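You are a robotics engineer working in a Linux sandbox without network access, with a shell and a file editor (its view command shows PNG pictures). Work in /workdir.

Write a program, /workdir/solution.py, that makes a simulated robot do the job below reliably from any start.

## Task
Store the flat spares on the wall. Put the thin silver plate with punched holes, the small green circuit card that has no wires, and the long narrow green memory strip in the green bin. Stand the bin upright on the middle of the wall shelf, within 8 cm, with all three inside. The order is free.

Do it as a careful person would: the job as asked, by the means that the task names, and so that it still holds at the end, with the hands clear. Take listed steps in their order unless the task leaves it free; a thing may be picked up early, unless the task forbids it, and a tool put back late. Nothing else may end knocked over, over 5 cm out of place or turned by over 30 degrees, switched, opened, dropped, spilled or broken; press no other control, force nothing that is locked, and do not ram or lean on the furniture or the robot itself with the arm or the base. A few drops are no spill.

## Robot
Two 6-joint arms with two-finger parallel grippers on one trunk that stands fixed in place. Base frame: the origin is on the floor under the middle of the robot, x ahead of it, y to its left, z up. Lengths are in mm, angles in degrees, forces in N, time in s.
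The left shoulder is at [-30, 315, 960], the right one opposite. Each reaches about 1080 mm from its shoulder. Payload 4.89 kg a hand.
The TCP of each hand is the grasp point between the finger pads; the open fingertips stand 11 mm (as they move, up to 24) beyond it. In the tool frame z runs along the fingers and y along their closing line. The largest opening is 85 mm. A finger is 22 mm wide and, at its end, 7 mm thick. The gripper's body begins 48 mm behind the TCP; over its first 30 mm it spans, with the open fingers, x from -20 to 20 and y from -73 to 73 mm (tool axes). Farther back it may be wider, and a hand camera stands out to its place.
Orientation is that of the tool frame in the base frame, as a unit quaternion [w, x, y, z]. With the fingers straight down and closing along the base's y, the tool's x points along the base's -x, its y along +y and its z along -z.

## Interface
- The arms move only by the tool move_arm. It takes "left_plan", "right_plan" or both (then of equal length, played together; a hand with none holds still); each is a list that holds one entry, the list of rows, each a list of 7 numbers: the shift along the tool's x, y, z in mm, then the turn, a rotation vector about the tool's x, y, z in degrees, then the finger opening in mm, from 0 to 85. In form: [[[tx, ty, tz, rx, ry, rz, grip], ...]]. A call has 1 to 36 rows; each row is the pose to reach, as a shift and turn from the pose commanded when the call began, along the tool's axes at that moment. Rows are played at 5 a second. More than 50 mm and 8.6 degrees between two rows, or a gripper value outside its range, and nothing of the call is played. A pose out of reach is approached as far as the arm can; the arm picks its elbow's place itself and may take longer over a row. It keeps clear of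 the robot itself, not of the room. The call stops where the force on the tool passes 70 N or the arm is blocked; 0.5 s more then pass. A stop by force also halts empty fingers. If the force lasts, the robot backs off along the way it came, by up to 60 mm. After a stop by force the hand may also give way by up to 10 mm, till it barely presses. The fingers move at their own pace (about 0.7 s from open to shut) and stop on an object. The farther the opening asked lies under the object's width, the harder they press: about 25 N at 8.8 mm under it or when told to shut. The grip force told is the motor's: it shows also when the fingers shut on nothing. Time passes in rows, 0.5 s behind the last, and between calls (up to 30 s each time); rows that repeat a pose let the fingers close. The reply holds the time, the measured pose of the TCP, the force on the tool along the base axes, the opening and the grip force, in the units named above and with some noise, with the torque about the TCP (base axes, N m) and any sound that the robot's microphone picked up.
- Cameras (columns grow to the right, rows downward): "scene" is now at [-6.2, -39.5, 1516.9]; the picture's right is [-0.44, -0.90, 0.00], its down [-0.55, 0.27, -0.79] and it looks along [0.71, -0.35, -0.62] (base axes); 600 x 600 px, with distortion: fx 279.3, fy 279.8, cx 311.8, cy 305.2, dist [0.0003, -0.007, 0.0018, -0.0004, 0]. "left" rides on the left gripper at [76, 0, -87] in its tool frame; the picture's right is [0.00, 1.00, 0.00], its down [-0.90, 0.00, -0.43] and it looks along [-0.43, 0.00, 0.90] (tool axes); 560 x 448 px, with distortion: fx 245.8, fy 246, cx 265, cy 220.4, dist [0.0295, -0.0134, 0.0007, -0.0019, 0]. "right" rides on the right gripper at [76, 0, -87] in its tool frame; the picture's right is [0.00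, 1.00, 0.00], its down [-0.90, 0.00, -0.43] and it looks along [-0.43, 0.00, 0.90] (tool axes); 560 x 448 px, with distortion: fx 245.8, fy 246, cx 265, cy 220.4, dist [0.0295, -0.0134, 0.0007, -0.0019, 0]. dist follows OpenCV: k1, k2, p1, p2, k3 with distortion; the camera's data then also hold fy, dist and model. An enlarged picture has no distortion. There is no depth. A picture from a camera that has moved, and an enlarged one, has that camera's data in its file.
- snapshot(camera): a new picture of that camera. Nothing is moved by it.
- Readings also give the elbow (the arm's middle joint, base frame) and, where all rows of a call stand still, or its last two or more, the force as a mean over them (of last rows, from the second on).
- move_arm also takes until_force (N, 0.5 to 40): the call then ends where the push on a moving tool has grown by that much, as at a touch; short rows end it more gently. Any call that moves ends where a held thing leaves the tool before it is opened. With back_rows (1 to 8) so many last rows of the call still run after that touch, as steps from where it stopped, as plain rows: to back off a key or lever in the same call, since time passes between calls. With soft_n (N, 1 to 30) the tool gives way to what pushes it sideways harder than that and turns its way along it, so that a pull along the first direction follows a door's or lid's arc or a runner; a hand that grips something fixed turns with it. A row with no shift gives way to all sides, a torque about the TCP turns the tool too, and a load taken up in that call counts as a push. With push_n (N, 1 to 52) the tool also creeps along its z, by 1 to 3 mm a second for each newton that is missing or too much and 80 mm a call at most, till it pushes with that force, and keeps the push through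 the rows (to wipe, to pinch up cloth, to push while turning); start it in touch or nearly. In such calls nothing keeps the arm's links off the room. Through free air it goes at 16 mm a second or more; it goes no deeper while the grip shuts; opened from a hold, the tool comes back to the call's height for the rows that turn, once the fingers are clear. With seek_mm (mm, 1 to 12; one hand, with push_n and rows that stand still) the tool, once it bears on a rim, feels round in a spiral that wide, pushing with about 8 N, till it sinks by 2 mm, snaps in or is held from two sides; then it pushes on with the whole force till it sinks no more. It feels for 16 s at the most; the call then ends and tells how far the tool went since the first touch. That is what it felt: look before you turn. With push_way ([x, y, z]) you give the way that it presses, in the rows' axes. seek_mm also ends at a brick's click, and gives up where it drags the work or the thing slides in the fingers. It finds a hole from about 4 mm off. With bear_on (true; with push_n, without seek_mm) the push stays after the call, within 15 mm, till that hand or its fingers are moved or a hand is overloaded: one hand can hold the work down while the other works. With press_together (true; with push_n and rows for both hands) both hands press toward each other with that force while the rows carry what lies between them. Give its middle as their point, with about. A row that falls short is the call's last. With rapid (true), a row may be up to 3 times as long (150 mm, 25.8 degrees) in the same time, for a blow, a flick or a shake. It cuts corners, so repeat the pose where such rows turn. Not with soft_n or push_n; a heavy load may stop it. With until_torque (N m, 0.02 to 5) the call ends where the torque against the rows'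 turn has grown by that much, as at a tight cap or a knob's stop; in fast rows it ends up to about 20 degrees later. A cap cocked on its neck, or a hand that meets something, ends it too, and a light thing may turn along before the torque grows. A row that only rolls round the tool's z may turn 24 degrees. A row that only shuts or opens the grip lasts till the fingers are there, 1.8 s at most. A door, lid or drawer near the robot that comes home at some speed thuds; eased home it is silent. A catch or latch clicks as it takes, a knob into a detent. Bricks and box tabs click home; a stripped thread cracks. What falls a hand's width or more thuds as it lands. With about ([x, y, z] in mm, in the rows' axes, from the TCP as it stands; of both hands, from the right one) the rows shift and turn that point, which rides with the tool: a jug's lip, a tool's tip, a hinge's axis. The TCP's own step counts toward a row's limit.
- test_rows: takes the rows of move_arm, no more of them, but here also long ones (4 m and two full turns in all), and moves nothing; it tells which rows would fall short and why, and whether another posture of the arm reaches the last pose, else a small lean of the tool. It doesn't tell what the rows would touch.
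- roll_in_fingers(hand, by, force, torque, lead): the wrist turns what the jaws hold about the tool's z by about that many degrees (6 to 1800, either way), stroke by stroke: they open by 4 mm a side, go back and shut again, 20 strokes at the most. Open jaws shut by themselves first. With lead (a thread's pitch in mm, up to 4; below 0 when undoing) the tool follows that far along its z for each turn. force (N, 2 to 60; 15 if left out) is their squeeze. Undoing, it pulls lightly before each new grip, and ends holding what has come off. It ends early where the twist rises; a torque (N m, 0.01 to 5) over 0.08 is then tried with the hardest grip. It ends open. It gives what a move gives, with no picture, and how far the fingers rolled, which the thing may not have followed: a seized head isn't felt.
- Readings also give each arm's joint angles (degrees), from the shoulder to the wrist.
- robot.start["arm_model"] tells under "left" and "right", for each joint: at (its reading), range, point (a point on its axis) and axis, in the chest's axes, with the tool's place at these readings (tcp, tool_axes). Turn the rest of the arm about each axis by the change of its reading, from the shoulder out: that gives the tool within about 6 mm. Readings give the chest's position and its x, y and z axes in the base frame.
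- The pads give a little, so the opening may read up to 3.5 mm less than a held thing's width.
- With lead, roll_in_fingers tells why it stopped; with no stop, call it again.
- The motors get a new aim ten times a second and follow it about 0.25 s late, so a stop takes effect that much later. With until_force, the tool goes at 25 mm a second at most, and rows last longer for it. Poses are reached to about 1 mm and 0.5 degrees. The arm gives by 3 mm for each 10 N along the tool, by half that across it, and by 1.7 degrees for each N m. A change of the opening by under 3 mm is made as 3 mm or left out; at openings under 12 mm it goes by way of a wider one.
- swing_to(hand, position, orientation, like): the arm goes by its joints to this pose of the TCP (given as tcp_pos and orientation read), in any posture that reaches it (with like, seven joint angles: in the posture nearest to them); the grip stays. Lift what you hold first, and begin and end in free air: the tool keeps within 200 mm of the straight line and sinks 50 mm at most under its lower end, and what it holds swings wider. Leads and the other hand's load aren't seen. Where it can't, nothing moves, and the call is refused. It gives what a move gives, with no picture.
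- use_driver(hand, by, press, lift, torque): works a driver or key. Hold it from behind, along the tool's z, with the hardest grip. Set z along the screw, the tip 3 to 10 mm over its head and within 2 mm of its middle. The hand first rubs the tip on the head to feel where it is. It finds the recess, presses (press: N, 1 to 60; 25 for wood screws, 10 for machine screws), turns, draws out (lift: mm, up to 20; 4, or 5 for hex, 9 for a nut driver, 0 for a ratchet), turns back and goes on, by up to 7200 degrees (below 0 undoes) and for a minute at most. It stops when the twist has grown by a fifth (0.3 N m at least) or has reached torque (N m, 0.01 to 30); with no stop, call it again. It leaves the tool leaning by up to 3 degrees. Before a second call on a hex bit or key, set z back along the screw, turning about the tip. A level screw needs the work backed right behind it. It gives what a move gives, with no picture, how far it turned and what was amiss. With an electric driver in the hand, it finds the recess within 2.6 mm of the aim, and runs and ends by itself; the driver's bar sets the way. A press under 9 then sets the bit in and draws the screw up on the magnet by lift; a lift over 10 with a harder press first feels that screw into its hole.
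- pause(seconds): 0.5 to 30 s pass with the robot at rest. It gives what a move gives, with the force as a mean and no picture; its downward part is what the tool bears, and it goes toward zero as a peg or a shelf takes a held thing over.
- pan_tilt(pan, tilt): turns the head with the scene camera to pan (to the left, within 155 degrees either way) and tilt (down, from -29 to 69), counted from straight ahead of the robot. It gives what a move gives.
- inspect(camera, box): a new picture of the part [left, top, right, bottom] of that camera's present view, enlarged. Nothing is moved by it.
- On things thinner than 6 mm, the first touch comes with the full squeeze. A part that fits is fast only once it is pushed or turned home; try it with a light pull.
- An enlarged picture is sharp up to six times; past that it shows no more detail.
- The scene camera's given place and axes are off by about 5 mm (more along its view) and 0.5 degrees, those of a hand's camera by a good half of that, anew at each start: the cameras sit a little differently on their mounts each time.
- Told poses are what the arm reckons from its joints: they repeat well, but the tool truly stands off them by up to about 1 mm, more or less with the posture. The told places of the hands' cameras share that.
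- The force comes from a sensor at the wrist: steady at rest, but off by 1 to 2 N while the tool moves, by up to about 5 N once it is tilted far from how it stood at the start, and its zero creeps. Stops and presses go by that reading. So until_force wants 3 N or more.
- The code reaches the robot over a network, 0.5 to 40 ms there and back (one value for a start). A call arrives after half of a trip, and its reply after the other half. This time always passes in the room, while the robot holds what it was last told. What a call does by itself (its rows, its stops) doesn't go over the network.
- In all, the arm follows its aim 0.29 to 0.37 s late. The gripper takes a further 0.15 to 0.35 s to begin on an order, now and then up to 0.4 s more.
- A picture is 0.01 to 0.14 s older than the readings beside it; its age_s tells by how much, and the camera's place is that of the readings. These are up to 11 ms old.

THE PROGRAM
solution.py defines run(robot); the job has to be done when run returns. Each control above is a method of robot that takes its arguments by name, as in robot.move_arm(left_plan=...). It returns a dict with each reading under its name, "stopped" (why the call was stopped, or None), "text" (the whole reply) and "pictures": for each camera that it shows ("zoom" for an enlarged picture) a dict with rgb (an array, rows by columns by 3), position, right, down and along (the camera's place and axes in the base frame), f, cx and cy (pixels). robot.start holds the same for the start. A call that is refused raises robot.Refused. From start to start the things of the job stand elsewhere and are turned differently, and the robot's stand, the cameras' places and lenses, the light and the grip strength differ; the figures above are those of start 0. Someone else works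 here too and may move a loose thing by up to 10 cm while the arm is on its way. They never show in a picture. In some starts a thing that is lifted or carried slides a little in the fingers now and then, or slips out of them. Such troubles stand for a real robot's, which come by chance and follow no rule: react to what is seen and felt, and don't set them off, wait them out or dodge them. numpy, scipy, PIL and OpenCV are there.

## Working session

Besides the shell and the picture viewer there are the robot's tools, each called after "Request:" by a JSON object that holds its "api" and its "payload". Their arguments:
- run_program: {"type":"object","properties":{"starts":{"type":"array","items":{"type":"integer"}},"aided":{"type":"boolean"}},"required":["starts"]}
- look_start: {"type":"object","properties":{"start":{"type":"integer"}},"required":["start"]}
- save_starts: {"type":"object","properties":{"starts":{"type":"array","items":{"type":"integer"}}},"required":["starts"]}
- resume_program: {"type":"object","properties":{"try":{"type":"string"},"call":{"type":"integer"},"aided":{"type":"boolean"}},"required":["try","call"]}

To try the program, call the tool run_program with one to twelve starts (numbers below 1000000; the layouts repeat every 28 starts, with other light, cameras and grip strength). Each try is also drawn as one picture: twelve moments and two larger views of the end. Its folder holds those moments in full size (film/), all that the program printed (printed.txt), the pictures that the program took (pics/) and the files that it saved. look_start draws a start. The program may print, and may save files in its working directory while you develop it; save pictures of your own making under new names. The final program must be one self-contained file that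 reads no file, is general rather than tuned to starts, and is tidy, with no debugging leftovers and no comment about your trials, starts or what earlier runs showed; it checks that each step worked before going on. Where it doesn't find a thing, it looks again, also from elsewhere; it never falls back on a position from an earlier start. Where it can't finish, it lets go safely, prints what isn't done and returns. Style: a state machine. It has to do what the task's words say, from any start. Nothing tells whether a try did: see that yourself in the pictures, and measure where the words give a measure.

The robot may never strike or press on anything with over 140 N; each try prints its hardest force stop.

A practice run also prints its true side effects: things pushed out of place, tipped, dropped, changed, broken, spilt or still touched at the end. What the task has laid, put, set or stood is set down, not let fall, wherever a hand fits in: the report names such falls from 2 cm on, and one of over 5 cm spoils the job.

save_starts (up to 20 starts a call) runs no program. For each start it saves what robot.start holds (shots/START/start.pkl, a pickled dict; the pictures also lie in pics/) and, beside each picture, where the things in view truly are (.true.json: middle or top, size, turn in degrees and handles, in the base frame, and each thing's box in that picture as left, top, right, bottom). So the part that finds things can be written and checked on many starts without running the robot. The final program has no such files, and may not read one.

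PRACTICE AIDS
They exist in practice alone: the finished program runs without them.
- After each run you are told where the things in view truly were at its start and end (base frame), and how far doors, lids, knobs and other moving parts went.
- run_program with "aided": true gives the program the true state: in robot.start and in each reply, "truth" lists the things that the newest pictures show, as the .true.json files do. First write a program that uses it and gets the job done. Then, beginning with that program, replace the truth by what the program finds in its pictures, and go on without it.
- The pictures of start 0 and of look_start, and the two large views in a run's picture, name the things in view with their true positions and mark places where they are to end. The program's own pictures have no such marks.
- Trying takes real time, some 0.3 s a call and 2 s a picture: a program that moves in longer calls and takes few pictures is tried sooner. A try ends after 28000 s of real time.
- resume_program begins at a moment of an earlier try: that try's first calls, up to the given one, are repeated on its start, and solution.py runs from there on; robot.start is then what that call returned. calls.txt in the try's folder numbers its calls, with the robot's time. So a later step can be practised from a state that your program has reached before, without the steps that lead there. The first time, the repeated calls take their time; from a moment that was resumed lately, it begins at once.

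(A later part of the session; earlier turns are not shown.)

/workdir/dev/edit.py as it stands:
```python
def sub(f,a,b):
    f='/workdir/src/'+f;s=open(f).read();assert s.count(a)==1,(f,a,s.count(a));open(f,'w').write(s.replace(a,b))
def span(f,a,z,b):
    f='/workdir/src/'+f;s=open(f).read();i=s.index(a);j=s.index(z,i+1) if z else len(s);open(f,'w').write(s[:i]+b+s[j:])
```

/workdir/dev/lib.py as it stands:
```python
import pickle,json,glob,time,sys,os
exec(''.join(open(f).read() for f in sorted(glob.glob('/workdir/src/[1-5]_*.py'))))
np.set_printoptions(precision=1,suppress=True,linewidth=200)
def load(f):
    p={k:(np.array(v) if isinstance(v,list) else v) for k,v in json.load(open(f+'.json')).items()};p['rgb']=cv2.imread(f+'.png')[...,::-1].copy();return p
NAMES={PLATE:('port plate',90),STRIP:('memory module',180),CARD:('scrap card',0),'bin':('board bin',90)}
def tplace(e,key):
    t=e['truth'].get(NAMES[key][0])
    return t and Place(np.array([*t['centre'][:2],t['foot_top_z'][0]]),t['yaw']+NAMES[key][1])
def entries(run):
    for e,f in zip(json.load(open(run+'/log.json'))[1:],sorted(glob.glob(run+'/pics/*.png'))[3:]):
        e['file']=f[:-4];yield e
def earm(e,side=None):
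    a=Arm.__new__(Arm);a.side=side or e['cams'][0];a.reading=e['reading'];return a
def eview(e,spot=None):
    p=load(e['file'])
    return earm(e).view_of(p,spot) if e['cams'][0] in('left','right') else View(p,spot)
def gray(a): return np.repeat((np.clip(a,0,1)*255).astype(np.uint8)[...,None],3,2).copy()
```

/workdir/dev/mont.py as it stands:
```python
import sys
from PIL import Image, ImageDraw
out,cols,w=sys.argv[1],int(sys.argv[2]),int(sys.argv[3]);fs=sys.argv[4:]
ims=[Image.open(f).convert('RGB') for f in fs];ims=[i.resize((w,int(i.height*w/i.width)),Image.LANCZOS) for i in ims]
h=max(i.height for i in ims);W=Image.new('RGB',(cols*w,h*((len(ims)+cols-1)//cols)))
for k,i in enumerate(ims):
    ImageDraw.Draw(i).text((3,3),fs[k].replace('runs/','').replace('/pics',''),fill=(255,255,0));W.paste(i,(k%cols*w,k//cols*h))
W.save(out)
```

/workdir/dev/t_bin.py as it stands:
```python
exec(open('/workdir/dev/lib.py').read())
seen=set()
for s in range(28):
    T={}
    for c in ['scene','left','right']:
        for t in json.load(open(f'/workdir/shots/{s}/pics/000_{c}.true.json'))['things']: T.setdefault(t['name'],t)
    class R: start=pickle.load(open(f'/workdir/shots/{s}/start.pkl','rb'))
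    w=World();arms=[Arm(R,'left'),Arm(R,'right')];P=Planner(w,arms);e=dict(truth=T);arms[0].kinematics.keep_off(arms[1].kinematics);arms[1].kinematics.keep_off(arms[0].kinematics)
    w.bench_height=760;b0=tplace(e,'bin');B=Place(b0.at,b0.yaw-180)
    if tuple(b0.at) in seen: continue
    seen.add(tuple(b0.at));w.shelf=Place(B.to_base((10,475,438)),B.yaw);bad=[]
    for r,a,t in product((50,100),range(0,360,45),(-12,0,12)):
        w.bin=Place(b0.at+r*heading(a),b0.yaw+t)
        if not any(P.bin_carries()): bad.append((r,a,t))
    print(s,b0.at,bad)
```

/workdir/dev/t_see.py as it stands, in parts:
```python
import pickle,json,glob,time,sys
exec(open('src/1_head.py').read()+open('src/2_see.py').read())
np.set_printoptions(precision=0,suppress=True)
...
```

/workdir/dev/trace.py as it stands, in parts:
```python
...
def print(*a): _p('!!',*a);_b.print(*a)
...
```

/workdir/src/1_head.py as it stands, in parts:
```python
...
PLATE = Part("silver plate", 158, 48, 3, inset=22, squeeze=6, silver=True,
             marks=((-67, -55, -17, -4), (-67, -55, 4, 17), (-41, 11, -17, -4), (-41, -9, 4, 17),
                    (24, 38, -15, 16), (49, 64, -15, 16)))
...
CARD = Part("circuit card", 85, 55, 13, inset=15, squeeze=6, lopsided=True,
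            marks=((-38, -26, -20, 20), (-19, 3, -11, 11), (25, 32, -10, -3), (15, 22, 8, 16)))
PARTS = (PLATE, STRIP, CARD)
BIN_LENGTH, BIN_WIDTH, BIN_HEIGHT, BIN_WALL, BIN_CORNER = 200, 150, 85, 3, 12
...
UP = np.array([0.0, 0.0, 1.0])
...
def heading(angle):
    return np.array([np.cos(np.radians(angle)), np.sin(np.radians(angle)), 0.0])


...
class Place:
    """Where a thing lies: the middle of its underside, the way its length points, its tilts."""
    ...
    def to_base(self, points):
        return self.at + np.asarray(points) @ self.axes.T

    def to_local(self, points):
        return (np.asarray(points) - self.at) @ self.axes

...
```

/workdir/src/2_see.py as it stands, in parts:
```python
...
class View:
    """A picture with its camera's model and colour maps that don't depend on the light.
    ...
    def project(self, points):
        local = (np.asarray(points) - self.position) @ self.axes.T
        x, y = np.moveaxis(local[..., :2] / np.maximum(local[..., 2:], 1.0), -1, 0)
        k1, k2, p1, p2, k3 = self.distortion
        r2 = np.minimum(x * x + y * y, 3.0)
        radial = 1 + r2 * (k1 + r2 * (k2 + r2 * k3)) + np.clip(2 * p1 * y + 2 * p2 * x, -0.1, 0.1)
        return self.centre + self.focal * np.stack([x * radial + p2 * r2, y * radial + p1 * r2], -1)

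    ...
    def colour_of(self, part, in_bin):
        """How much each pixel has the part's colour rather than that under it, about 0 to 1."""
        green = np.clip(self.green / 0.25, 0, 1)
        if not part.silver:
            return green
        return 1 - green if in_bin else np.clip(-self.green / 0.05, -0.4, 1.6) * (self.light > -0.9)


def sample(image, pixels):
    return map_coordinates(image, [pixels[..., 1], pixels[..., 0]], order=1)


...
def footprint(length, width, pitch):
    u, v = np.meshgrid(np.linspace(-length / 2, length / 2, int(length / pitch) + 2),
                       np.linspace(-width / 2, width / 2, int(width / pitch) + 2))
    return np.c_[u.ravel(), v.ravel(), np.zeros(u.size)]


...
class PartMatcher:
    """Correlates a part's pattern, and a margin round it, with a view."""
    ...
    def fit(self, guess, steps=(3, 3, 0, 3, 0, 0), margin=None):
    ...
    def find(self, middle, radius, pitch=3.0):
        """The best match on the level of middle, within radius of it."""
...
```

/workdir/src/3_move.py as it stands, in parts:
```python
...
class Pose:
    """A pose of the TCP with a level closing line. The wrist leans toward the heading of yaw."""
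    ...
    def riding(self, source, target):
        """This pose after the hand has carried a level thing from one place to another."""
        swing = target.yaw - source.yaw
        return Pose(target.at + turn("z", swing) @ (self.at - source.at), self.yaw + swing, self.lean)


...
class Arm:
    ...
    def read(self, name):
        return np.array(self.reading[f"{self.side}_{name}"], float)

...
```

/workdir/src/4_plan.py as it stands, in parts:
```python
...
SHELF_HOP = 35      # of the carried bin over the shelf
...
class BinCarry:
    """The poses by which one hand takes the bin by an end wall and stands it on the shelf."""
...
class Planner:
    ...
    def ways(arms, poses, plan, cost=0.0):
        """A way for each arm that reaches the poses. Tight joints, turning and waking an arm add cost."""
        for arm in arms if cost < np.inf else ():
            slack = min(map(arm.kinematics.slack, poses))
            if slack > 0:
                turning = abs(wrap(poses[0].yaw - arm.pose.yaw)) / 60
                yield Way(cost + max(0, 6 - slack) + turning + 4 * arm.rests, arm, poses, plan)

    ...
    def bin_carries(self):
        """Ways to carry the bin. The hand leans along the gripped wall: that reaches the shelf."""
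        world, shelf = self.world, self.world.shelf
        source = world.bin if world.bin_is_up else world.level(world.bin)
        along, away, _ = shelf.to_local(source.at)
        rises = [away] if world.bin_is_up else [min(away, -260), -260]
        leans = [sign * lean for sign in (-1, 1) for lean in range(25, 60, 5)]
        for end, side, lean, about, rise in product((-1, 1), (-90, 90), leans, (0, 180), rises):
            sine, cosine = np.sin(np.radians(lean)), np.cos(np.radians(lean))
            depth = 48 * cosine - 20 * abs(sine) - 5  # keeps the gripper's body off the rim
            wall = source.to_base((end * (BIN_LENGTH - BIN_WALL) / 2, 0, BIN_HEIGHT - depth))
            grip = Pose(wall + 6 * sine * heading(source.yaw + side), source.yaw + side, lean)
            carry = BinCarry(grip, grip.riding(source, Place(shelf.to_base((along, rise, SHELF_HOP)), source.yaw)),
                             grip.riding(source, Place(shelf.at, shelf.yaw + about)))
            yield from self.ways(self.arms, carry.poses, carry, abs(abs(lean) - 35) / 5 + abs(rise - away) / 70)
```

```bash
cd /workdir && cat > /tmp/e.py <<'E'
exec(open('/workdir/dev/edit.py').read())
span('4_plan.py','        for end, side, lean, about, rise in',None,'''        for skew, end, side, lean, about, rise in product((0, -8, 8), (-1, 1), (-90, 90), leans, (0, 180), rises):
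            sine, cosine = np.sin(np.radians(lean)), np.cos(np.radians(lean))
            depth = 48 * cosine - 20 * abs(sine) - 5  # keeps the gripper's body off the rim
            wall = source.to_base((end * (BIN_LENGTH - BIN_WALL) / 2, 0, BIN_HEIGHT - depth))
            grip = Pose(wall + 6 * sine * heading(source.yaw + side), source.yaw + side, lean)
            lifted = Place(shelf.to_base((along, rise, SHELF_HOP)), source.yaw)
            target = Place(shelf.to_base((0, -1.5 * abs(skew), 0)), shelf.yaw + about + skew)
            carry = BinCarry(grip, grip.riding(source, lifted), grip.riding(source, target))
            cost = abs(abs(lean) - 35) / 5 + abs(rise - away) / 70 + abs(skew)
            yield from self.ways(self.arms, carry.poses, carry, cost)


''')
E
python3 /tmp/e.py; ./build.sh; python3 dev/t_bin.py
```

```text
1654 solution.py
0 [ 608. -353.  760.] []
1 [ 430. -170.  760.] []
2 [ 380. -220.  760.] []
9 [ 608. -354.  760.] []
12 [ 380. -120.  760.] []
17 [430. -70. 760.] []
```

Request:
{"api": "run_program", "payload": {"starts": [56,67,68,71,75,76,77,78,79,82,73,63], "aided": true}}

```text
start 56: the program ran to its end; ended at 293 s after 140 calls; force stops 0; side effects: none; picture: runs/023_start56/film.png
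truly, at the start (base frame, mm): port plate middle [827.0, -63.0, 761.0], turned -88.0 degrees; board bin middle [608.0, -353.0, 802.0], turned -45.0 degrees; scrap card middle [275.0, -555.0, 766.0], turned -130.0 degrees; memory module middle [376.0, -738.0, 761.0], turned 41.0 degrees; parts shelf top [934.0, -693.0, 1198.0], turned -135.0 degrees
truly, at the end (base frame, mm): port plate middle [941.0, -687.0, 1203.0], turned 136.0 degrees; board bin middle [937.0, -687.0, 1240.0], turned -45.0 degrees; scrap card middle [960.0, -658.0, 1214.0], turned -136.0 degrees; memory module middle [928.0, -690.0, 1206.0], turned 45.0 degrees; parts shelf top [934.0, -693.0, 1198.0], turned -135.0 degrees
truly, parts that move: supply rocker switch turns from -11 (shut) to 11 (open) degrees: -11 at the start, -11 to -11 on the way, -11 at the end; supply fan wheel turns from 0 (shut) to 360 (open) degrees: 0 at the start, 0 to 0 on the way, 0 at the end; scrap scale tare button slides from 0 (shut) to 2 (open) mm: -0 at the start, -0 to -0 on the way, -0 at the end
Done: all three spares are in the bin on the shelf.
findS surv chooP measE apprP shifP apprP apprP shifP apprP gripP carrP layP checP chooP measE apprP shifP apprP gripP carrP layP checP chooP measE apprP shifP apprP gripP carrP layP checP chooP checC apprB gripB carrB stanB checB fini

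start 67: the program ran to its end; ended at 266 s after 122 calls; force stops 0; side effects: none; picture: runs/023_start67/film.png
truly, at the start (base frame, mm): port plate middle [849.0, -128.0, 761.0], turned 118.0 degrees; board bin middle [608.0, -353.0, 802.0], turned -45.0 degrees; scrap card middle [417.0, -662.0, 766.0], turned -128.0 degrees; memory module middle [314.0, -498.0, 761.0], turned -91.0 degrees; parts shelf top [934.0, -693.0, 1198.0], turned -135.0 degrees
truly, at the end (base frame, mm): port plate middle [930.0, -693.0, 1203.0], turned -44.0 degrees; board bin middle [931.0, -692.0, 1240.0], turned -44.0 degrees; scrap card middle [903.0, -719.0, 1214.0], turned -134.0 degrees; memory module middle [940.0, -685.0, 1206.0], turned -133.0 degrees
truly, parts that move: supply rocker switch turns from -11 (shut) to 11 (open) degrees: -11 at the start, -11 to -11 on the way, -11 at the end; supply fan wheel turns from 0 (shut) to 360 (open) degrees: 0 at the start, 0 to 0 on the way, 0 at the end
Done: all three spares are in the bin on the shelf.
findS surv chooP measE apprP shifP apprP gripP carrP layP checP chooP measE apprP shifP apprP gripP carrP layP checP chooP measE apprP shifP apprP gripP carrP layP checP chooP checC apprB gripB carrB stanB checB fini

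start 68: the program ran to its end; ended at 280 s after 136 calls; force stops 0; side effects: none; picture: runs/023_start68/film.png
truly, at the start (base frame, mm): port plate middle [426.0, 232.0, 761.0], turned 40.0 degrees; board bin middle [380.0, -120.0, 802.0], turned 0.0 degrees; scrap card middle [419.0, -599.0, 766.0], turned -53.0 degrees; memory module middle [446.0, -430.0, 761.0], turned 97.0 degrees
truly, at the end (base frame, mm): port plate middle [848.0, -128.0, 1203.0], turned 0.0 degrees; board bin middle [848.0, -131.0, 1240.0], turned 0.0 degrees; scrap card middle [849.0, -98.0, 1211.0], turned -90.0 degrees; memory module middle [850.0, -141.0, 1216.0], turned 91.0 degrees
truly, parts that move: supply rocker switch turns from -11 (shut) to 11 (open) degrees: -11 at the start, -11 to -11 on the way, -11 at the end; ctrl key slides from 0 (shut) to 4 (open) mm: -0 at the start, -0 to -0 on the way, -0 at the end; shift key slides from 0 (shut) to 4 (open) mm: -0 at the start, -0 to -0 on the way, -0 at the end; caps key slides from 0 (shut) to 4 (open) mm: -0 at the start, -0 to -0 on the way, -0 at the end; sys key slides from 0 (shut) to 4 (open) mm: -0 at the start, -0 to -0 on the way, -0 at the end; tab key slides from 0 (shut) to 4 (open) mm: -0 at the start, -0 to -0 on the way, -0 at the end; tick key slides from 0 (shut) to 4 (open) mm: -0 at the start, -0 to -0 on the way, -0 at the end; a key slides from 0 (shut) to 4 (open) mm: -0 at the start, -0 to -0 on the way, -0 at the end
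The memory strip lies where no hand gets at it.
Done: all three spares are in the bin on the shelf.
findS surv chooP measE apprP shifP apprP gripP carrP layP checP chooP measE apprP findE apprP chooP measE apprP shifP apprP gripP carrP layP checP chooP measE apprP shifP apprP gripP carrP layP checP chooP checC apprB gripB carrB stanB checB fini

start 71: the program ran to its end; ended at 356 s after 168 calls; force stops 0; side effects: none; picture: runs/023_start71/film.png
truly, at the start (base frame, mm): port plate middle [349.0, 222.0, 761.0], turned 129.0 degrees; board bin middle [380.0, -120.0, 802.0], turned 0.0 degrees; scrap card middle [386.0, -539.0, 766.0], turned -15.0 degrees; memory module middle [309.0, -260.0, 761.0], turned -3.0 degrees; parts shelf top [850.0, -130.0, 1198.0], turned -90.0 degrees
truly, at the end (base frame, mm): port plate middle [850.0, -134.0, 1203.0], turned -180.0 degrees; board bin middle [849.0, -136.0, 1240.0], turned 0.0 degrees; scrap card middle [852.0, -103.0, 1211.0], turned -89.0 degrees; memory module middle [851.0, -146.0, 1216.0], turned -89.0 degrees
truly, parts that move: supply rocker switch turns from -11 (shut) to 11 (open) degrees: -11 at the start, -11 to -11 on the way, -11 at the end; ctrl key slides from 0 (shut) to 4 (open) mm: -0 at the start, -0 to -0 on the way, -0 at the end; shift key slides from 0 (shut) to 4 (open) mm: -0 at the start, -0 to -0 on the way, -0 at the end; caps key slides from 0 (shut) to 4 (open) mm: -0 at the start, -0 to -0 on the way, -0 at the end; sys key slides from 0 (shut) to 4 (open) mm: -0 at the start, -0 to -0 on the way, -0 at the end; tab key slides from 0 (shut) to 4 (open) mm: -0 at the start, -0 to -0 on the way, -0 at the end; tick key slides from 0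 (shut) to 4 (open) mm: -0 at the start, -0 to -0 on the way, -0 at the end; a key slides from 0 (shut) to 4 (open) mm: -0 at the start, -0 to -0 on the way, -0 at the end
The memory strip lies where no hand gets at it.
Done: all three spares are in the bin on the shelf.
findS surv chooP measE apprP shifP apprP shifP apprP gripP carrP layP checP chooP measE apprP findE apprP chooP measE apprP shifP apprP shifP apprP gripP carrP layP checP chooP measE apprP slidP apprP shifP apprP gripP carrP layP checP chooP checC apprB gripB carrB stanB checB fini

start 75: the program ran to its end; ended at 509 s after 247 calls; force stops 0; side effects: none; picture: runs/023_start75/film.png
truly, at the start (base frame, mm): port plate middle [476.0, 52.0, 761.0], turned 51.0 degrees; board bin middle [430.0, -170.0, 802.0], turned 0.0 degrees; scrap card middle [425.0, -594.0, 766.0], turned 163.0 degrees; memory module middle [359.0, -426.0, 761.0], turned -134.0 degrees; parts shelf top [900.0, -180.0, 1198.0], turned -90.0 degrees
truly, at the end (base frame, mm): port plate middle [897.0, -181.0, 1203.0], turned -180.0 degrees; board bin middle [894.0, -185.0, 1240.0], turned 0.0 degrees; scrap card middle [898.0, -152.0, 1211.0], turned -89.0 degrees; memory module middle [900.0, -195.0, 1216.0], turned -89.0 degrees
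truly, parts that move: supply rocker switch turns from -11 (shut) to 11 (open) degrees: -11 at the start, -11 to -11 on the way, -11 at the end; supply fan wheel turns from 0 (shut) to 360 (open) degrees: 0 at the start, 0 to 0 on the way, 0 at the end; ctrl key slides from 0 (shut) to 4 (open) mm: -0 at the start, -0 to -0 on the way, -0 at the end; shift key slides from 0 (shut) to 4 (open) mm: -0 at the start, -0 to -0 on the way, -0 at the end; caps key slides from 0 (shut) to 4 (open) mm: -0 at the start, -0 to -0 on the way, -0 at the end; tab key slides from 0 (shut) to 4 (open) mm: -0 at the start, -0 to -0 on the way, -0 at the end; sys key slides from 0 (shut) to 4 (open) mm: -0 at the start, -0 to -0 on the way, -0 at the end; compact computer power key slides from 0 (shut) to 3 (open) mm: -0 at the start, -0 to -0 on the way, -0 at the end
The memory strip lies where no hand gets at it.
The memory strip slipped out of the fingers.
The memory strip is nowhere to be seen.
The memory strip is nowhere to be seen.
The memory strip is nowhere to be seen.
Not done: the memory strip wasn't seen in the bin
findS surv chooP measE apprP shifP apprP apprP shifP apprP gripP carrP layP checP chooP measE apprP findE apprP chooP measE apprP shifP apprP gripP carrP layP checP chooP measE apprP shifP apprP shifP apprP gripP carrP checP findP measE apprP shifP apprP gripP carrP layP checP findP chooP findP chooP findP chooP checC apprB gripB carrB stanB checB fini

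start 76: the program ran to its end; ended at 299 s after 140 calls; force stops 0; side effects: none; picture: runs/023_start76/film.png
truly, at the start (base frame, mm): port plate middle [397.0, 229.0, 761.0], turned -77.0 degrees; board bin middle [430.0, -170.0, 802.0], turned 0.0 degrees; scrap card middle [498.0, -598.0, 766.0], turned -33.0 degrees; memory module middle [355.0, -410.0, 761.0], turned 149.0 degrees; parts shelf top [900.0, -180.0, 1198.0], turned -90.0 degrees
truly, at the end (base frame, mm): port plate middle [896.0, -176.0, 1203.0], turned -179.0 degrees; board bin middle [895.0, -183.0, 1240.0], turned 1.0 degrees; scrap card middle [895.0, -153.0, 1214.0], turned -88.0 degrees; memory module middle [896.0, -194.0, 1206.0], turned 91.0 degrees
truly, parts that move: supply rocker switch turns from -11 (shut) to 11 (open) degrees: -11 at the start, -11 to -11 on the way, -11 at the end; scrap scale tare button slides from 0 (shut) to 2 (open) mm: -0 at the start, -0 to -0 on the way, -0 at the end; ctrl key slides from 0 (shut) to 4 (open) mm: -0 at the start, -0 to -0 on the way, -0 at the end; compact computer power key slides from 0 (shut) to 3 (open) mm: -0 at the start, -0 to -0 on the way, -0 at the end; shift key slides from 0 (shut) to 4 (open) mm: -0 at the start, -0 to -0 on the way, -0 at the end
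Done: all three spares are in the bin on the shelf.
findS surv chooP measE apprP shifP apprP gripP carrP layP checP chooP measE apprP findE apprP shifP apprP gripP carrP layP checP chooP measE apprP shifP apprP shifP apprP gripP carrP layP checP chooP checC apprB gripB carrB stanB checB fini

start 77: the program ran to its end; ended at 389 s after 185 calls; force stops 0; side effects: none; picture: runs/023_start77/film.png
truly, at the start (base frame, mm): port plate middle [410.0, 215.0, 761.0], turned -130.0 degrees; board bin middle [430.0, -170.0, 802.0], turned 0.0 degrees; scrap card middle [352.0, -502.0, 766.0], turned 34.0 degrees; memory module middle [493.0, -524.0, 761.0], turned 62.0 degrees; parts shelf top [900.0, -180.0, 1198.0], turned -90.0 degrees
truly, at the end (base frame, mm): port plate middle [938.0, -193.0, 1203.0], turned 6.0 degrees; board bin middle [898.0, -180.0, 1240.0], turned 0.0 degrees; scrap card middle [942.0, -206.0, 1214.0], turned -90.0 degrees; memory module middle [944.0, -207.0, 1206.0], turned 89.0 degrees
truly, parts that move: supply rocker switch turns from -11 (shut) to 11 (open) degrees: -11 at the start, -11 to -11 on the way, -11 at the end; scrap scale tare button slides from 0 (shut) to 2 (open) mm: -0 at the start, -0 to -0 on the way, -0 at the end; compact computer power key slides from 0 (shut) to 3 (open) mm: -0 at the start, -0 to -0 on the way, -0 at the end
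The bin slipped out of the fingers.
Done: all three spares are in the bin on the shelf.
findS surv chooP measE apprP shifP apprP gripP carrP layP checP chooP measE apprP findE apprP shifP apprP apprP shifP apprP gripP carrP layP checP chooP measE apprP shifP apprP shifP apprP gripP carrP layP checP chooP checC apprB gripB carrB checB findB chooP checC apprB gripB carrB stanB checB fini

start 78: the program ran to its end; ended at 286 s after 131 calls; force stops 0; side effects: none; picture: runs/023_start78/film.png
truly, at the start (base frame, mm): port plate middle [363.0, 217.0, 761.0], turned 46.0 degrees; board bin middle [380.0, -120.0, 802.0], turned 0.0 degrees; scrap card middle [295.0, -557.0, 766.0], turned 68.0 degrees; memory module middle [345.0, -386.0, 761.0], turned 146.0 degrees; parts shelf top [850.0, -130.0, 1198.0], turned -90.0 degrees
truly, at the end (base frame, mm): port plate middle [851.0, -132.0, 1203.0], turned 1.0 degrees; board bin middle [850.0, -134.0, 1240.0], turned 0.0 degrees; scrap card middle [851.0, -102.0, 1214.0], turned -89.0 degrees; memory module middle [852.0, -144.0, 1206.0], turned 92.0 degrees
truly, parts that move: supply rocker switch turns from -11 (shut) to 11 (open) degrees: -11 at the start, -11 to -11 on the way, -11 at the end; ctrl key slides from 0 (shut) to 4 (open) mm: -0 at the start, -0 to -0 on the way, -0 at the end; shift key slides from 0 (shut) to 4 (open) mm: -0 at the start, -0 to -0 on the way, -0 at the end; caps key slides from 0 (shut) to 4 (open) mm: -0 at the start, -0 to -0 on the way, -0 at the end; tab key slides from 0 (shut) to 4 (open) mm: -0 at the start, -0 to -0 on the way, -0 at the end; tick key slides from 0 (shut) to 4 (open) mm: -0 at the start, -0 to -0 on the way,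 -0 at the end; compact computer power key slides from 0 (shut) to 3 (open) mm: -0 at the start, -0 to -0 on the way, -0 at the end
Done: all three spares are in the bin on the shelf.
findS surv chooP measE apprP shifP apprP gripP carrP layP checP chooP measE apprP findE apprP shifP apprP gripP carrP layP checP chooP measE apprP shifP apprP gripP carrP layP checP chooP checC apprB gripB carrB stanB checB fini

start 79: the program ran to its end; ended at 293 s after 140 calls; force stops 0; side effects: none; picture: runs/023_start79/film.png
truly, at the start (base frame, mm): port plate middle [420.0, 236.0, 761.0], turned 17.0 degrees; board bin middle [430.0, -170.0, 802.0], turned 0.0 degrees; scrap card middle [318.0, -561.0, 766.0], turned -180.0 degrees; memory module middle [505.0, -476.0, 761.0], turned -104.0 degrees; parts shelf top [900.0, -180.0, 1198.0], turned -90.0 degrees
truly, at the end (base frame, mm): port plate middle [892.0, -177.0, 1203.0], turned 180.0 degrees; board bin middle [892.0, -181.0, 1240.0], turned 0.0 degrees; scrap card middle [893.0, -150.0, 1214.0], turned -91.0 degrees; memory module middle [893.0, -189.0, 1206.0], turned 90.0 degrees
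truly, parts that move: supply rocker switch turns from -11 (shut) to 11 (open) degrees: -11 at the start, -11 to -11 on the way, -11 at the end; scrap scale tare button slides from 0 (shut) to 2 (open) mm: -0 at the start, -0 to -0 on the way, -0 at the end; supply fan wheel turns from 0 (shut) to 360 (open) degrees: 0 at the start, 0 to 0 on the way, 0 at the end
Done: all three spares are in the bin on the shelf.
findS surv chooP measE apprP shifP apprP gripP carrP layP checP chooP measE apprP shifP apprP apprP shifP apprP gripP carrP layP checP chooP measE apprP shifP apprP gripP carrP layP checP chooP checC apprB gripB carrB stanB checB fini

start 82: the program ran to its end; ended at 324 s after 154 calls; force stops 0; side effects: none; picture: runs/023_start82/film.png
truly, at the start (base frame, mm): port plate middle [340.0, 212.0, 761.0], turned 61.0 degrees; board bin middle [380.0, -120.0, 802.0], turned 0.0 degrees; scrap card middle [451.0, -463.0, 766.0], turned -14.0 degrees; memory module middle [352.0, -343.0, 761.0], turned 172.0 degrees
truly, at the end (base frame, mm): port plate middle [846.0, -126.0, 1203.0], turned -1.0 degrees; board bin middle [846.0, -129.0, 1240.0], turned -1.0 degrees; scrap card middle [847.0, -96.0, 1214.0], turned -90.0 degrees; memory module middle [847.0, -138.0, 1206.0], turned -91.0 degrees
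truly, parts that move: supply rocker switch turns from -11 (shut) to 11 (open) degrees: -11 at the start, -11 to -11 on the way, -11 at the end; compact computer power key slides from 0 (shut) to 3 (open) mm: -0 at the start, -0 to -0 on the way, -0 at the end
Done: all three spares are in the bin on the shelf.
findS surv chooP measE apprP shifP apprP gripP apprP apprP shifP apprP gripP carrP layP checP chooP measE apprP findE apprP shifP apprP gripP carrP layP checP chooP measE apprP shifP apprP gripP carrP layP checP chooP checC apprB gripB carrB stanB checB fini

start 73: the program ran to its end; ended at 286 s after 135 calls; force stops 0; side effects: none; picture: runs/023_start73/film.png
truly, at the start (base frame, mm): port plate middle [358.0, 176.0, 761.0], turned 31.0 degrees; board bin middle [430.0, -70.0, 802.0], turned 0.0 degrees; scrap card middle [344.0, -288.0, 766.0], turned -140.0 degrees; memory module middle [455.0, -345.0, 761.0], turned -85.0 degrees; parts shelf top [900.0, -80.0, 1198.0], turned -90.0 degrees
truly, at the end (base frame, mm): port plate middle [895.0, -80.0, 1203.0], turned 0.0 degrees; board bin middle [895.0, -83.0, 1240.0], turned 0.0 degrees; scrap card middle [896.0, -52.0, 1214.0], turned -90.0 degrees; memory module middle [894.0, -93.0, 1206.0], turned -93.0 degrees
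truly, parts that move: ctrl key slides from 0 (shut) to 4 (open) mm: -0 at the start, -0 to -0 on the way, -0 at the end; shift key slides from 0 (shut) to 4 (open) mm: -0 at the start, -0 to -0 on the way, -0 at the end; caps key slides from 0 (shut) to 4 (open) mm: -0 at the start, -0 to -0 on the way, -0 at the end; sys key slides from 0 (shut) to 4 (open) mm: -0 at the start, -0 to -0 on the way, -0 at the end; tab key slides from 0 (shut) to 4 (open) mm: -0 at the start, -0 to -0 on the way, -0 at the end; tick key slides from 0 (shut) to 4 (open) mm: -0 at the start, -0 to -0 on the way, -0 at the end; a key slides from 0 (shut) to 4 (open) mm: -0 at the start, -0 to -0 on the way, -0 at the end; compact computer power key slides from 0 (shut) to 3 (open) mm: -0 at the start, -0 to -0 on the way, -0 at the end
Done: all three spares are in the bin on the shelf.
findS surv chooP measE apprP shifP apprP gripP carrP layP checP chooP measE apprP findE apprP shifP apprP gripP carrP layP checP chooP measE apprP shifP apprP gripP carrP layP checP chooP checC apprB gripB carrB stanB checB fini

start 63: the program ran to its end; ended at 462 s after 215 calls; force stops 0; side effects: none; picture: runs/023_start63/film.png
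truly, at the start (base frame, mm): port plate middle [442.0, 84.0, 761.0], turned 128.0 degrees; board bin middle [430.0, -170.0, 802.0], turned 0.0 degrees; scrap card middle [449.0, -399.0, 766.0], turned -23.0 degrees; memory module middle [345.0, -406.0, 761.0], turned 63.0 degrees; parts shelf top [900.0, -180.0, 1198.0], turned -90.0 degrees
truly, at the end (base frame, mm): port plate middle [893.0, -171.0, 1203.0], turned -179.0 degrees; board bin middle [895.0, -176.0, 1240.0], turned 0.0 degrees; scrap card middle [896.0, -140.0, 1214.0], turned -92.0 degrees; memory module middle [894.0, -185.0, 1206.0], turned 89.0 degrees
truly, parts that move: supply rocker switch turns from -11 (shut) to 11 (open) degrees: -11 at the start, -11 to -11 on the way, -11 at the end
The circuit card has taken too many tries.
Done: all three spares are in the bin on the shelf.
findS surv chooP measE apprP shifP apprP gripP carrP layP checP chooP measE apprP shifP apprP gripP carrP layP checP chooP measE apprP shifP apprP shifP apprP shifP apprP shifP apprP shifP apprP shifP apprP shifP apprP shifP apprP shifP apprP shifP chooP measE apprP gripP carrP layP checP chooP checC apprB gripB carrB stanB checB fini
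```

```bash
cd /workdir && awk '/== measure_edge circuit/{c++} c>=1' runs/023_start63/trace.txt | grep -v "fit_bin\|    fit \|snapshot\| n2 \| n3 \| n7 " | sed 's/stopped in row//; s/(right hand)//; s/(left hand)//' | cut -c1-130 | head -60; grep -A12 "== lay_part memory" runs/023_start75/trace.txt | cut -c1-150; python3 - <<'E'
exec(open('/workdir/dev/lib.py').read())
fs=[e['file']+'.png' for r in (75,68,71) for e in list(entries(f'runs/023_start{r}')) if e['state']=='check_part memory strip']
fs+=[e['file']+'.png' for e in list(entries(f'runs/023_start63')) if e['state']=='approach_part circuit card'][:2]
os.system('python3 dev/mont.py /tmp/m.png 3 560 '+' '.join(fs))
E
```

```text
== measure_edge circuit card cpu 14
     74 t162.1 r n8 [252.8, -305.9, 1009.4] F[0.0, -1.9, -0.5] w85.2/0.0
    find_edge  [281.7, -172.2, 760.1] yaw -90.2 score 0.22 stretch [-290.0, 250.0]
== approach_part circuit card cpu 14
     77 t164.8 r n8 [478.6, -399.0, 960.6] F[-0.7, -2.0, -0.9] w85.2/0.0
    identify circuit card [451.2, -396.7, 758.1] yaw 337.3 score 0.89 ERR [2.2, 2.3, -1.9] 0.3 tilt 0
== shift_part circuit card cpu 16
     81 t175.5 r n24 [457.3, -399.4, 778.2] F[0.5, 0.3, 1.5] w71.2/0.1  17 : touch
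     82 t178.7 r n6 [456.5, -399.2, 782.4] F[-1.4, 0.8, 4.7] w54.4/16.7
     83 t185.5 r n31 [290.2, -417.3, 784.1] F[-0.3, -1.5, -0.3] w54.4/16.6
== approach_part circuit card cpu 16
    identify circuit card [294.0, -418.9, 758.8] yaw 180.2 score 0.91 ERR [-4.0, -1.9, -1.2] 0.2 tilt 0
== shift_part circuit card cpu 17
     91 t201.1 r n24 [291.1, -418.4, 779.4] F[-0.1, -1.9, 0.1] w71.2/0.2  17 : touch
     92 t204.9 r n6 [291.2, -418.0, 783.1] F[-0.8, -1.7, 3.2] w54.7/17.0
== approach_part circuit card cpu 17
    identify circuit card [294.8, -419.3, 758.7] yaw 180.4 score 0.91 ERR [-3.2, -2.3, -1.3] 0.4 tilt 0
== shift_part circuit card cpu 18
     101 t222.2 r n24 [292.5, -419.2, 779.2] F[0.1, -1.7, 0.4] w71.2/0.1  18 : touch
     102 t225.2 r n6 [293.4, -418.7, 783.1] F[0.8, -2.1, 2.6] w54.7/16.7
== approach_part circuit card cpu 18
    identify circuit card [292.1, -419.2, 758.5] yaw 179.9 score 0.91 ERR [-3.9, -2.2, -1.5] -0.1 tilt 0
== shift_part circuit card cpu 19
     111 t242.9 r n24 [300.8, -419.9, 779.0] F[-0.3, -1.4, 0.1] w71.2/0.0  17 : touch
     112 t246.1 r n6 [301.4, -419.8, 783.1] F[0.2, -3.3, 5.1] w54.7/17.5
== approach_part circuit card cpu 19
    identify circuit card [292.3, -419.0, 758.6] yaw 179.8 score 0.91 ERR [-3.7, -2.0, -1.4] -0.2 tilt 0
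== shift_part circuit card cpu 20
     121 t263.5 r n24 [299.8, -418.8, 779.1] F[-0.4, -1.9, -0.2] w71.2/0.2  18 : touch
     122 t266.7 r n6 [300.8, -418.8, 782.9] F[1.8, -3.2, 4.8] w54.7/16.9
== approach_part circuit card cpu 20
    identify circuit card [292.8, -419.5, 758.4] yaw 180.3 score 0.91 ERR [-4.2, -1.5, -1.6] 0.3 tilt 0
== shift_part circuit card cpu 22
     131 t285.3 r n24 [290.6, -419.7, 779.0] F[0.2, -2.0, 0.2] w71.2/0.3  18 : touch
     132 t288.3 r n6 [291.4, -419.0, 783.1] F[1.1, -2.8, 5.2] w54.7/17.6
== approach_part circuit card cpu 22
    identify circuit card [292.8, -419.0, 758.5] yaw 180.9 score 0.91 ERR [-4.2, -2.0, -1.5] -0.1 tilt 0
== shift_part circuit card cpu 24
     141 t305.5 r n24 [291.1, -419.0, 779.2] F[-0.4, -1.9, 0.1] w71.2/0.3  17 : touch
     142 t308.6 r n6 [291.9, -419.0, 783.0] F[1.1, -2.2, 2.4] w54.7/17.3
== approach_part circuit card cpu 24
    identify circuit card [291.8, -418.5, 758.4] yaw 179.8 score 0.91 ERR [-4.2, -2.5, -1.6] 0.8 tilt 0
== shift_part circuit card cpu 25
     151 t325.5 r n24 [300.0, -418.6, 779.1] F[0.1, -1.5, 0.8] w71.6/0.4  17 : touch
     152 t328.1 r n6 [301.1, -418.6, 783.2] F[1.6, 0.4, 4.6] w54.7/16.9
== approach_part circuit card cpu 25
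    identify circuit card [292.7, -419.0, 758.8] yaw 180.4 score 0.91 ERR [-4.3, -2.0, -1.2] 0.4 tilt 0
== shift_part circuit card cpu 27
     161 t345.9 r n24 [289.7, -419.4, 778.9] F[-0.6, -1.0, 0.2] w71.2/0.1  17 : touch
     162 t348.9 r n6 [291.2, -419.3, 783.1] F[0.3, -2.4, 2.0] w54.7/17.2
== approach_part circuit card cpu 27
    identify circuit card [293.8, -418.8, 758.4] yaw 180.7 score 0.91 ERR [-3.2, -1.8, -1.6] 0.7 tilt 0
== shift_part circuit card cpu 28
     171 t366.8 r n24 [292.2, -419.7, 779.4] F[-0.4, -1.6, -0.1] w71.2/0.2  17 : touch
     172 t369.8 r n6 [292.2, -419.5, 783.3] F[1.5, -1.2, 2.8] w54.7/17.1
!! The circuit card has taken too many tries.
== choose_part circuit card cpu 28
== measure_edge circuit card cpu 28
     177 t381.2 r n25 [254.0, -245.5, 1008.6] F[-0.7, -2.0, -1.2] w85.2/0.2
    find_edge  [282.2, -172.2, 760.1] yaw -90.2 score 0.23 stretch [-345.0, 190.0]
== lay_part memory strip cpu 26
     161 t327.9 r n2 [434.1, -219.5, 989.3] F[0.8, -0.2, 0.2] w29.6/10.1
     162 t338.8 r n32 [435.4, -220.6, 792.2] F[0.2, -0.2, 1.8] w29.6/10.7 stopped in row 25 (right hand): touch
     163 t339.9 r n2 [435.8, -220.7, 792.9] F[0.4, -0.3, 0.3] w29.6/9.9
     164 t341.6 r n3 [435.2, -220.1, 793.2] F[0.2, -0.1, 0.4] w35.9/0.0
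     165 t343.7 r n7 [435.4, -220.3, 919.7] F[0.8, 0.3, -0.1] w35.9/0.1
== check_part memory strip cpu 26
     167 t347.1 r n13 [466.8, -167.0, 959.8] F[1.0, -1.0, -0.4] w85.0/0.0
     168 snapshot #30
    fit_bin  [431.1, -172.9, 759.9] yaw 90.0 score 0.99 ERR [1.1, -2.9, -0.1] -0.0 tilt 0
    find memory strip [442.2, -199.0, 765.9] yaw 449.7 score 0.58 ERR [6.2, -20.0, -1.1] -1.3 tilt 9
    fit memory strip [441.9, -198.4, 773.4] yaw 449.5 score 0.59 ERR [5.9, -19.4, 6.4] -1.5 tilt 9
== find_part memory strip cpu 27
```

View /tmp/m.png

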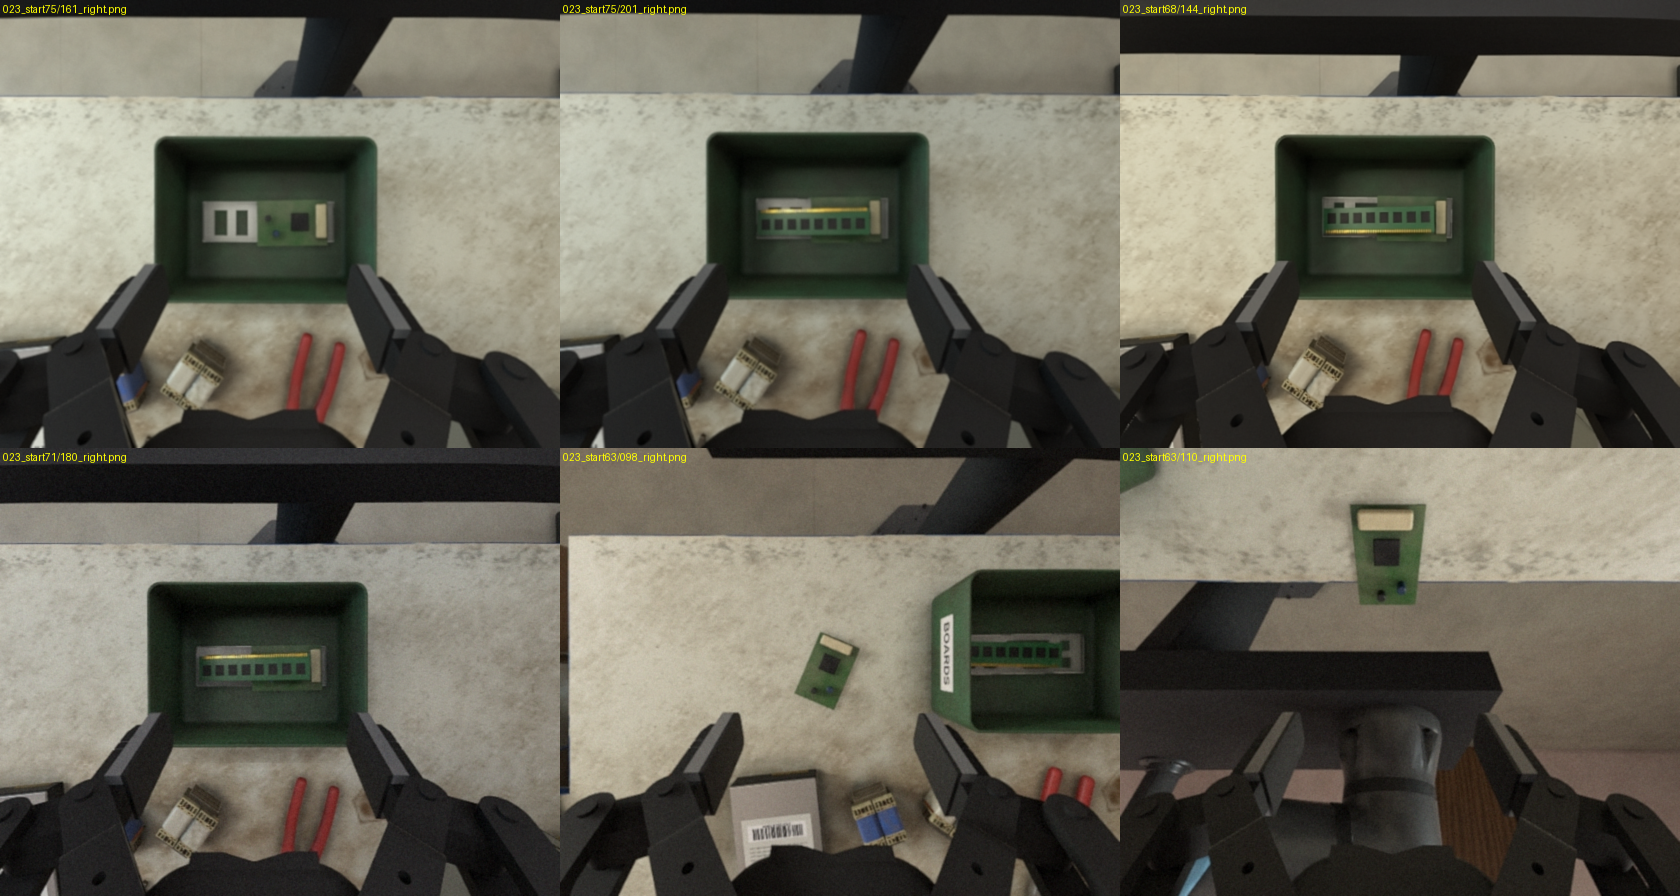

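```bash
cd /workdir && awk '/== measure_edge circuit/{c++} c>=1' runs/023_start63/trace.txt | sed -n 12,36p | cut -c1-200; grep -n "find_edge" runs/023_start63/trace.txt
```

```text
     80 t167.7 r n7 [457.4, -399.4, 920.4] F[0.1, 0.0, 0.3] w71.2/0.1
     81 t175.5 r n24 [457.3, -399.4, 778.2] F[0.5, 0.3, 1.5] w71.2/0.1 stopped in row 17 (right hand): touch
     82 t178.7 r n6 [456.5, -399.2, 782.4] F[-1.4, 0.8, 4.7] w54.4/16.7
     83 t185.5 r n31 [290.2, -417.3, 784.1] F[-0.3, -1.5, -0.3] w54.4/16.6
     84 t187.3 r n3 [290.4, -417.2, 783.3] F[-0.2, -0.9, -0.5] w71.2/0.0
     85 t189.4 r n7 [289.0, -417.1, 920.0] F[-0.5, -0.9, -0.8] w71.2/0.1
== approach_part circuit card cpu 16
     87 t190.9 r n3 [293.9, -417.3, 919.6] F[-1.1, -2.0, -0.3] w85.2/0.1
     88 snapshot #15
    fit_bin  [430.7, -169.2, 759.7] yaw 90.0 score 0.01 ERR [0.7, 0.8, -0.3] -0.0 tilt 0
    fit circuit card [294.1, -418.9, 758.8] yaw 180.2 score 0.86 ERR [-3.9, -1.9, -1.2] 0.2 tilt 0
    identify circuit card [294.0, -418.9, 758.8] yaw 180.2 score 0.91 ERR [-4.0, -1.9, -1.2] 0.2 tilt 0
== shift_part circuit card cpu 17
     90 t193.3 r n2 [291.8, -419.7, 919.6] F[-0.8, -0.9, -0.5] w71.2/0.1
     91 t201.1 r n24 [291.1, -418.4, 779.4] F[-0.1, -1.9, 0.1] w71.2/0.2 stopped in row 17 (right hand): touch
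     92 t204.9 r n6 [291.2, -418.0, 783.1] F[-0.8, -1.7, 3.2] w54.7/17.0
     93 t206.9 r n7 [292.5, -417.5, 783.7] F[-0.4, -2.4, -1.2] w54.7/17.9
     94 t208.5 r n3 [292.5, -417.5, 783.7] F[-0.4, -2.2, -1.1] w71.6/0.1
     95 t210.5 r n7 [292.3, -417.2, 920.5] F[-0.4, -2.2, -0.7] w71.6/0.0
== approach_part circuit card cpu 17
     97 t212.5 r n2 [293.2, -417.7, 920.6] F[-0.8, -2.7, -0.6] w85.2/0.1
     98 snapshot #16
    fit_bin  [448.7, -187.1, 760.1] yaw 71.7 score 0.01 ERR [18.7, -17.1, 0.1] -18.3 tilt 0
    fit circuit card [294.9, -419.3, 758.7] yaw 180.5 score 0.87 ERR [-3.1, -2.3, -1.3] 0.5 tilt 0
    identify circuit card [294.8, -419.3, 758.7] yaw 180.4 score 0.91 ERR [-3.2, -2.3, -1.3] 0.4 tilt 0
15:    find_edge  [280.2, -172.2, 757.2] yaw -90.0 score 0.55 stretch [-370.0, 275.0]
28:    find_edge  [278.7, -172.2, 757.2] yaw -90.0 score 0.25 stretch [-270.0, 215.0]
45:    find_edge  [277.2, -172.2, 759.7] yaw -90.0 score 0.41 stretch [-370.0, 15.0]
75:    find_edge  [281.7, -172.2, 759.7] yaw -90.2 score 0.22 stretch [-285.0, 255.0]
92:    find_edge  [281.2, -172.2, 760.1] yaw -90.2 score 0.29 stretch [-150.0, 370.0]
121:    find_edge  [281.7, -172.2, 760.1] yaw -90.2 score 0.22 stretch [-290.0, 250.0]
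257:    find_edge  [282.2, -172.2, 760.1] yaw -90.2 score 0.23 stretch [-345.0, 190.0]
261:    find_edge  [281.7, -172.2, 760.1] yaw -90.2 score 0.24 stretch [-80.0, 370.0]
```

```bash
cd /workdir && cat > dev/t_inbin.py <<'E'
exec(open('/workdir/dev/lib.py').read())
from multiprocessing import Pool
cv2.setNumThreads(1)
old=View.colour_of
def new(self,part,in_bin):
    if part.silver: return old(self,part,in_bin)
    return np.clip((self.green-abs(self.blue)/2)/0.2,0,1)
def new2(self,part,in_bin):
    if part.silver: return old(self,part,in_bin)
    return np.clip((self.green-abs(self.blue)/2)/0.4,0,1.3)
def one(run):
    out=[]
    for e in entries(run):
        if not e['state'].startswith('check_part'): continue
        b=tplace(e,'bin')
        if not b: continue
        v=eview(e,b.at)
        for part in PARTS:
            t=tplace(e,part);inside=bool(t and np.all(abs(b.to_local(t.at)[:2])<(100,75)))
            if inside and part.name not in e['state']: continue
            sc=[]
            for f in (old,new,new2):
                View.colour_of=f
                m=PartMatcher(v,part,True);p=m.find(b.at+6*UP,(BIN_LENGTH-part.length)/2+35,pitch=2.0);sc.append(m.fit(p,(2,2,4,2,0,0)).score)
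            out.append((part.name,inside,e['file'],sc))
    return out
R=sum(Pool(2).map(one,[r for r in sorted(glob.glob('runs/0[12]*_start*')) if r>'runs/017' and os.path.exists(r+'/log.json')]),[])
np.set_printoptions(precision=2)
for p in PARTS:
    for i in range(3):
        a=np.sort([r[3][i] for r in R if r[0]==p.name and r[1]]);b=np.sort([r[3][i] for r in R if r[0]==p.name and not r[1]])
        print(p.name,i,len(a),'in',a[:5],np.median(a).round(2),len(b),'out',b[-4:])
E
time python3 dev/t_inbin.py
```

```text
silver plate 0 37 in [0.82 0.83 0.83 0.83 0.83] 0.86 1 out [0.4]
silver plate 1 37 in [0.82 0.83 0.83 0.83 0.83] 0.86 1 out [0.4]
silver plate 2 37 in [0.82 0.83 0.83 0.83 0.83] 0.86 1 out [0.4]
memory strip 0 36 in [0.59 0.65 0.66 0.67 0.69] 0.79 46 out [0.46 0.46 0.46 0.46]
memory strip 1 36 in [0.77 0.78 0.78 0.79 0.81] 0.85 46 out [0.47 0.47 0.47 0.47]
memory strip 2 36 in [0.69 0.7  0.71 0.73 0.74] 0.83 46 out [0.4  0.4  0.41 0.42]
circuit card 0 35 in [0.69 0.7  0.7  0.7  0.7 ] 0.72 68 out [0.55 0.55 0.57 0.58]
circuit card 1 35 in [0.65 0.7  0.71 0.73 0.73] 0.75 68 out [0.55 0.56 0.56 0.57]
circuit card 2 35 in [0.58 0.62 0.63 0.64 0.65] 0.68 68 out [0.5  0.51 0.51 0.51]
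real	2m50.453s
user	5m3.254s
sys	0m0.536s
```

```bash
cd /workdir && cat > /tmp/e.py <<'E'
exec(open('/workdir/dev/edit.py').read())
sub('2_see.py','''        green = np.clip(self.green / 0.25, 0, 1)
        if not part.silver:''','''        green = np.clip((self.green - abs(self.blue) / 2) / 0.2, 0, 1)
        if not part.silver:''')
E
python3 /tmp/e.py; cat > /tmp/a.py <<'E'
exec(open('/workdir/dev/lib.py').read())
from multiprocessing import Pool
cv2.setNumThreads(1)
def one(run):
    out=[]
    for e in entries(run):
        if not e['state'].startswith('check_part'): continue
        b=tplace(e,'bin')
        if not b: continue
        v=eview(e,b.at)
        for part in (CARD,PLATE):
            t=tplace(e,part);inside=bool(t and np.all(abs(b.to_local(t.at)[:2])<(100,75)))
            if inside and part.name not in e['state']: continue
            m=PartMatcher(v,part,True);p=m.fit(m.find(b.at+6*UP,(BIN_LENGTH-part.length)/2+35,pitch=2.0),(2,2,4,2,0,0))
            con=v.project(p.to_base(footprint(6,32,2)+(-32,0,8)));chip=v.project(p.to_base(footprint(14,14,2)+(-8,0,3)))
            out.append((part.name,inside,p.score,sample(v.light,con).mean(),sample(v.blue,con).mean(),sample(v.light,chip).mean(),sample(v.light,con).mean()-sample(v.light,chip).mean()))
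    return out
R=sum(Pool(2).map(one,[r for r in sorted(glob.glob('runs/0[12]*_start*')) if r>'runs/017' and os.path.exists(r+'/log.json')]),[])
np.set_printoptions(precision=2)
for n in (CARD,PLATE):
  for ins in(1,0):
    print(n.name,ins,'\n',np.percentile([r[2:] for r in R if r[0]==n.name and r[1]==ins],(0,10,50,90,100),axis=0).T)
E
python3 /tmp/a.py
```

```text
circuit card 1 
 [[ 0.65  0.73  0.75  0.78  0.8 ]
 [-0.43 -0.35 -0.2  -0.14 -0.11]
 [-0.27 -0.2  -0.16 -0.15 -0.13]
 [-1.66 -1.53 -1.41 -1.35 -1.29]
 [ 1.06  1.12  1.19  1.25  1.26]]
circuit card 0 
 [[ 0.49  0.5   0.52  0.55  0.57]
 [-1.25 -0.9  -0.68 -0.25 -0.06]
 [-0.19  0.01  0.06  0.07  0.08]
 [-1.51 -1.38 -0.84 -0.44 -0.34]
 [-0.31  0.04  0.29  0.67  1.06]]
silver plate 1 
 [[ 0.79  0.8   0.84  0.86  0.88]
 [-0.93 -0.84 -0.74 -0.64 -0.54]
 [-0.03  0.01  0.05  0.07  0.08]
 [-0.54 -0.47 -0.36 -0.29 -0.17]
 [-0.42 -0.4  -0.36 -0.33 -0.29]]
silver plate 0 
 [[ 0.42  0.42  0.42  0.42  0.42]
 [-1.   -1.   -1.   -1.   -1.  ]
 [ 0.09  0.09  0.09  0.09  0.09]
 [-1.01 -1.01 -1.01 -1.01 -1.01]
 [ 0.01  0.01  0.01  0.01  0.01]]
```

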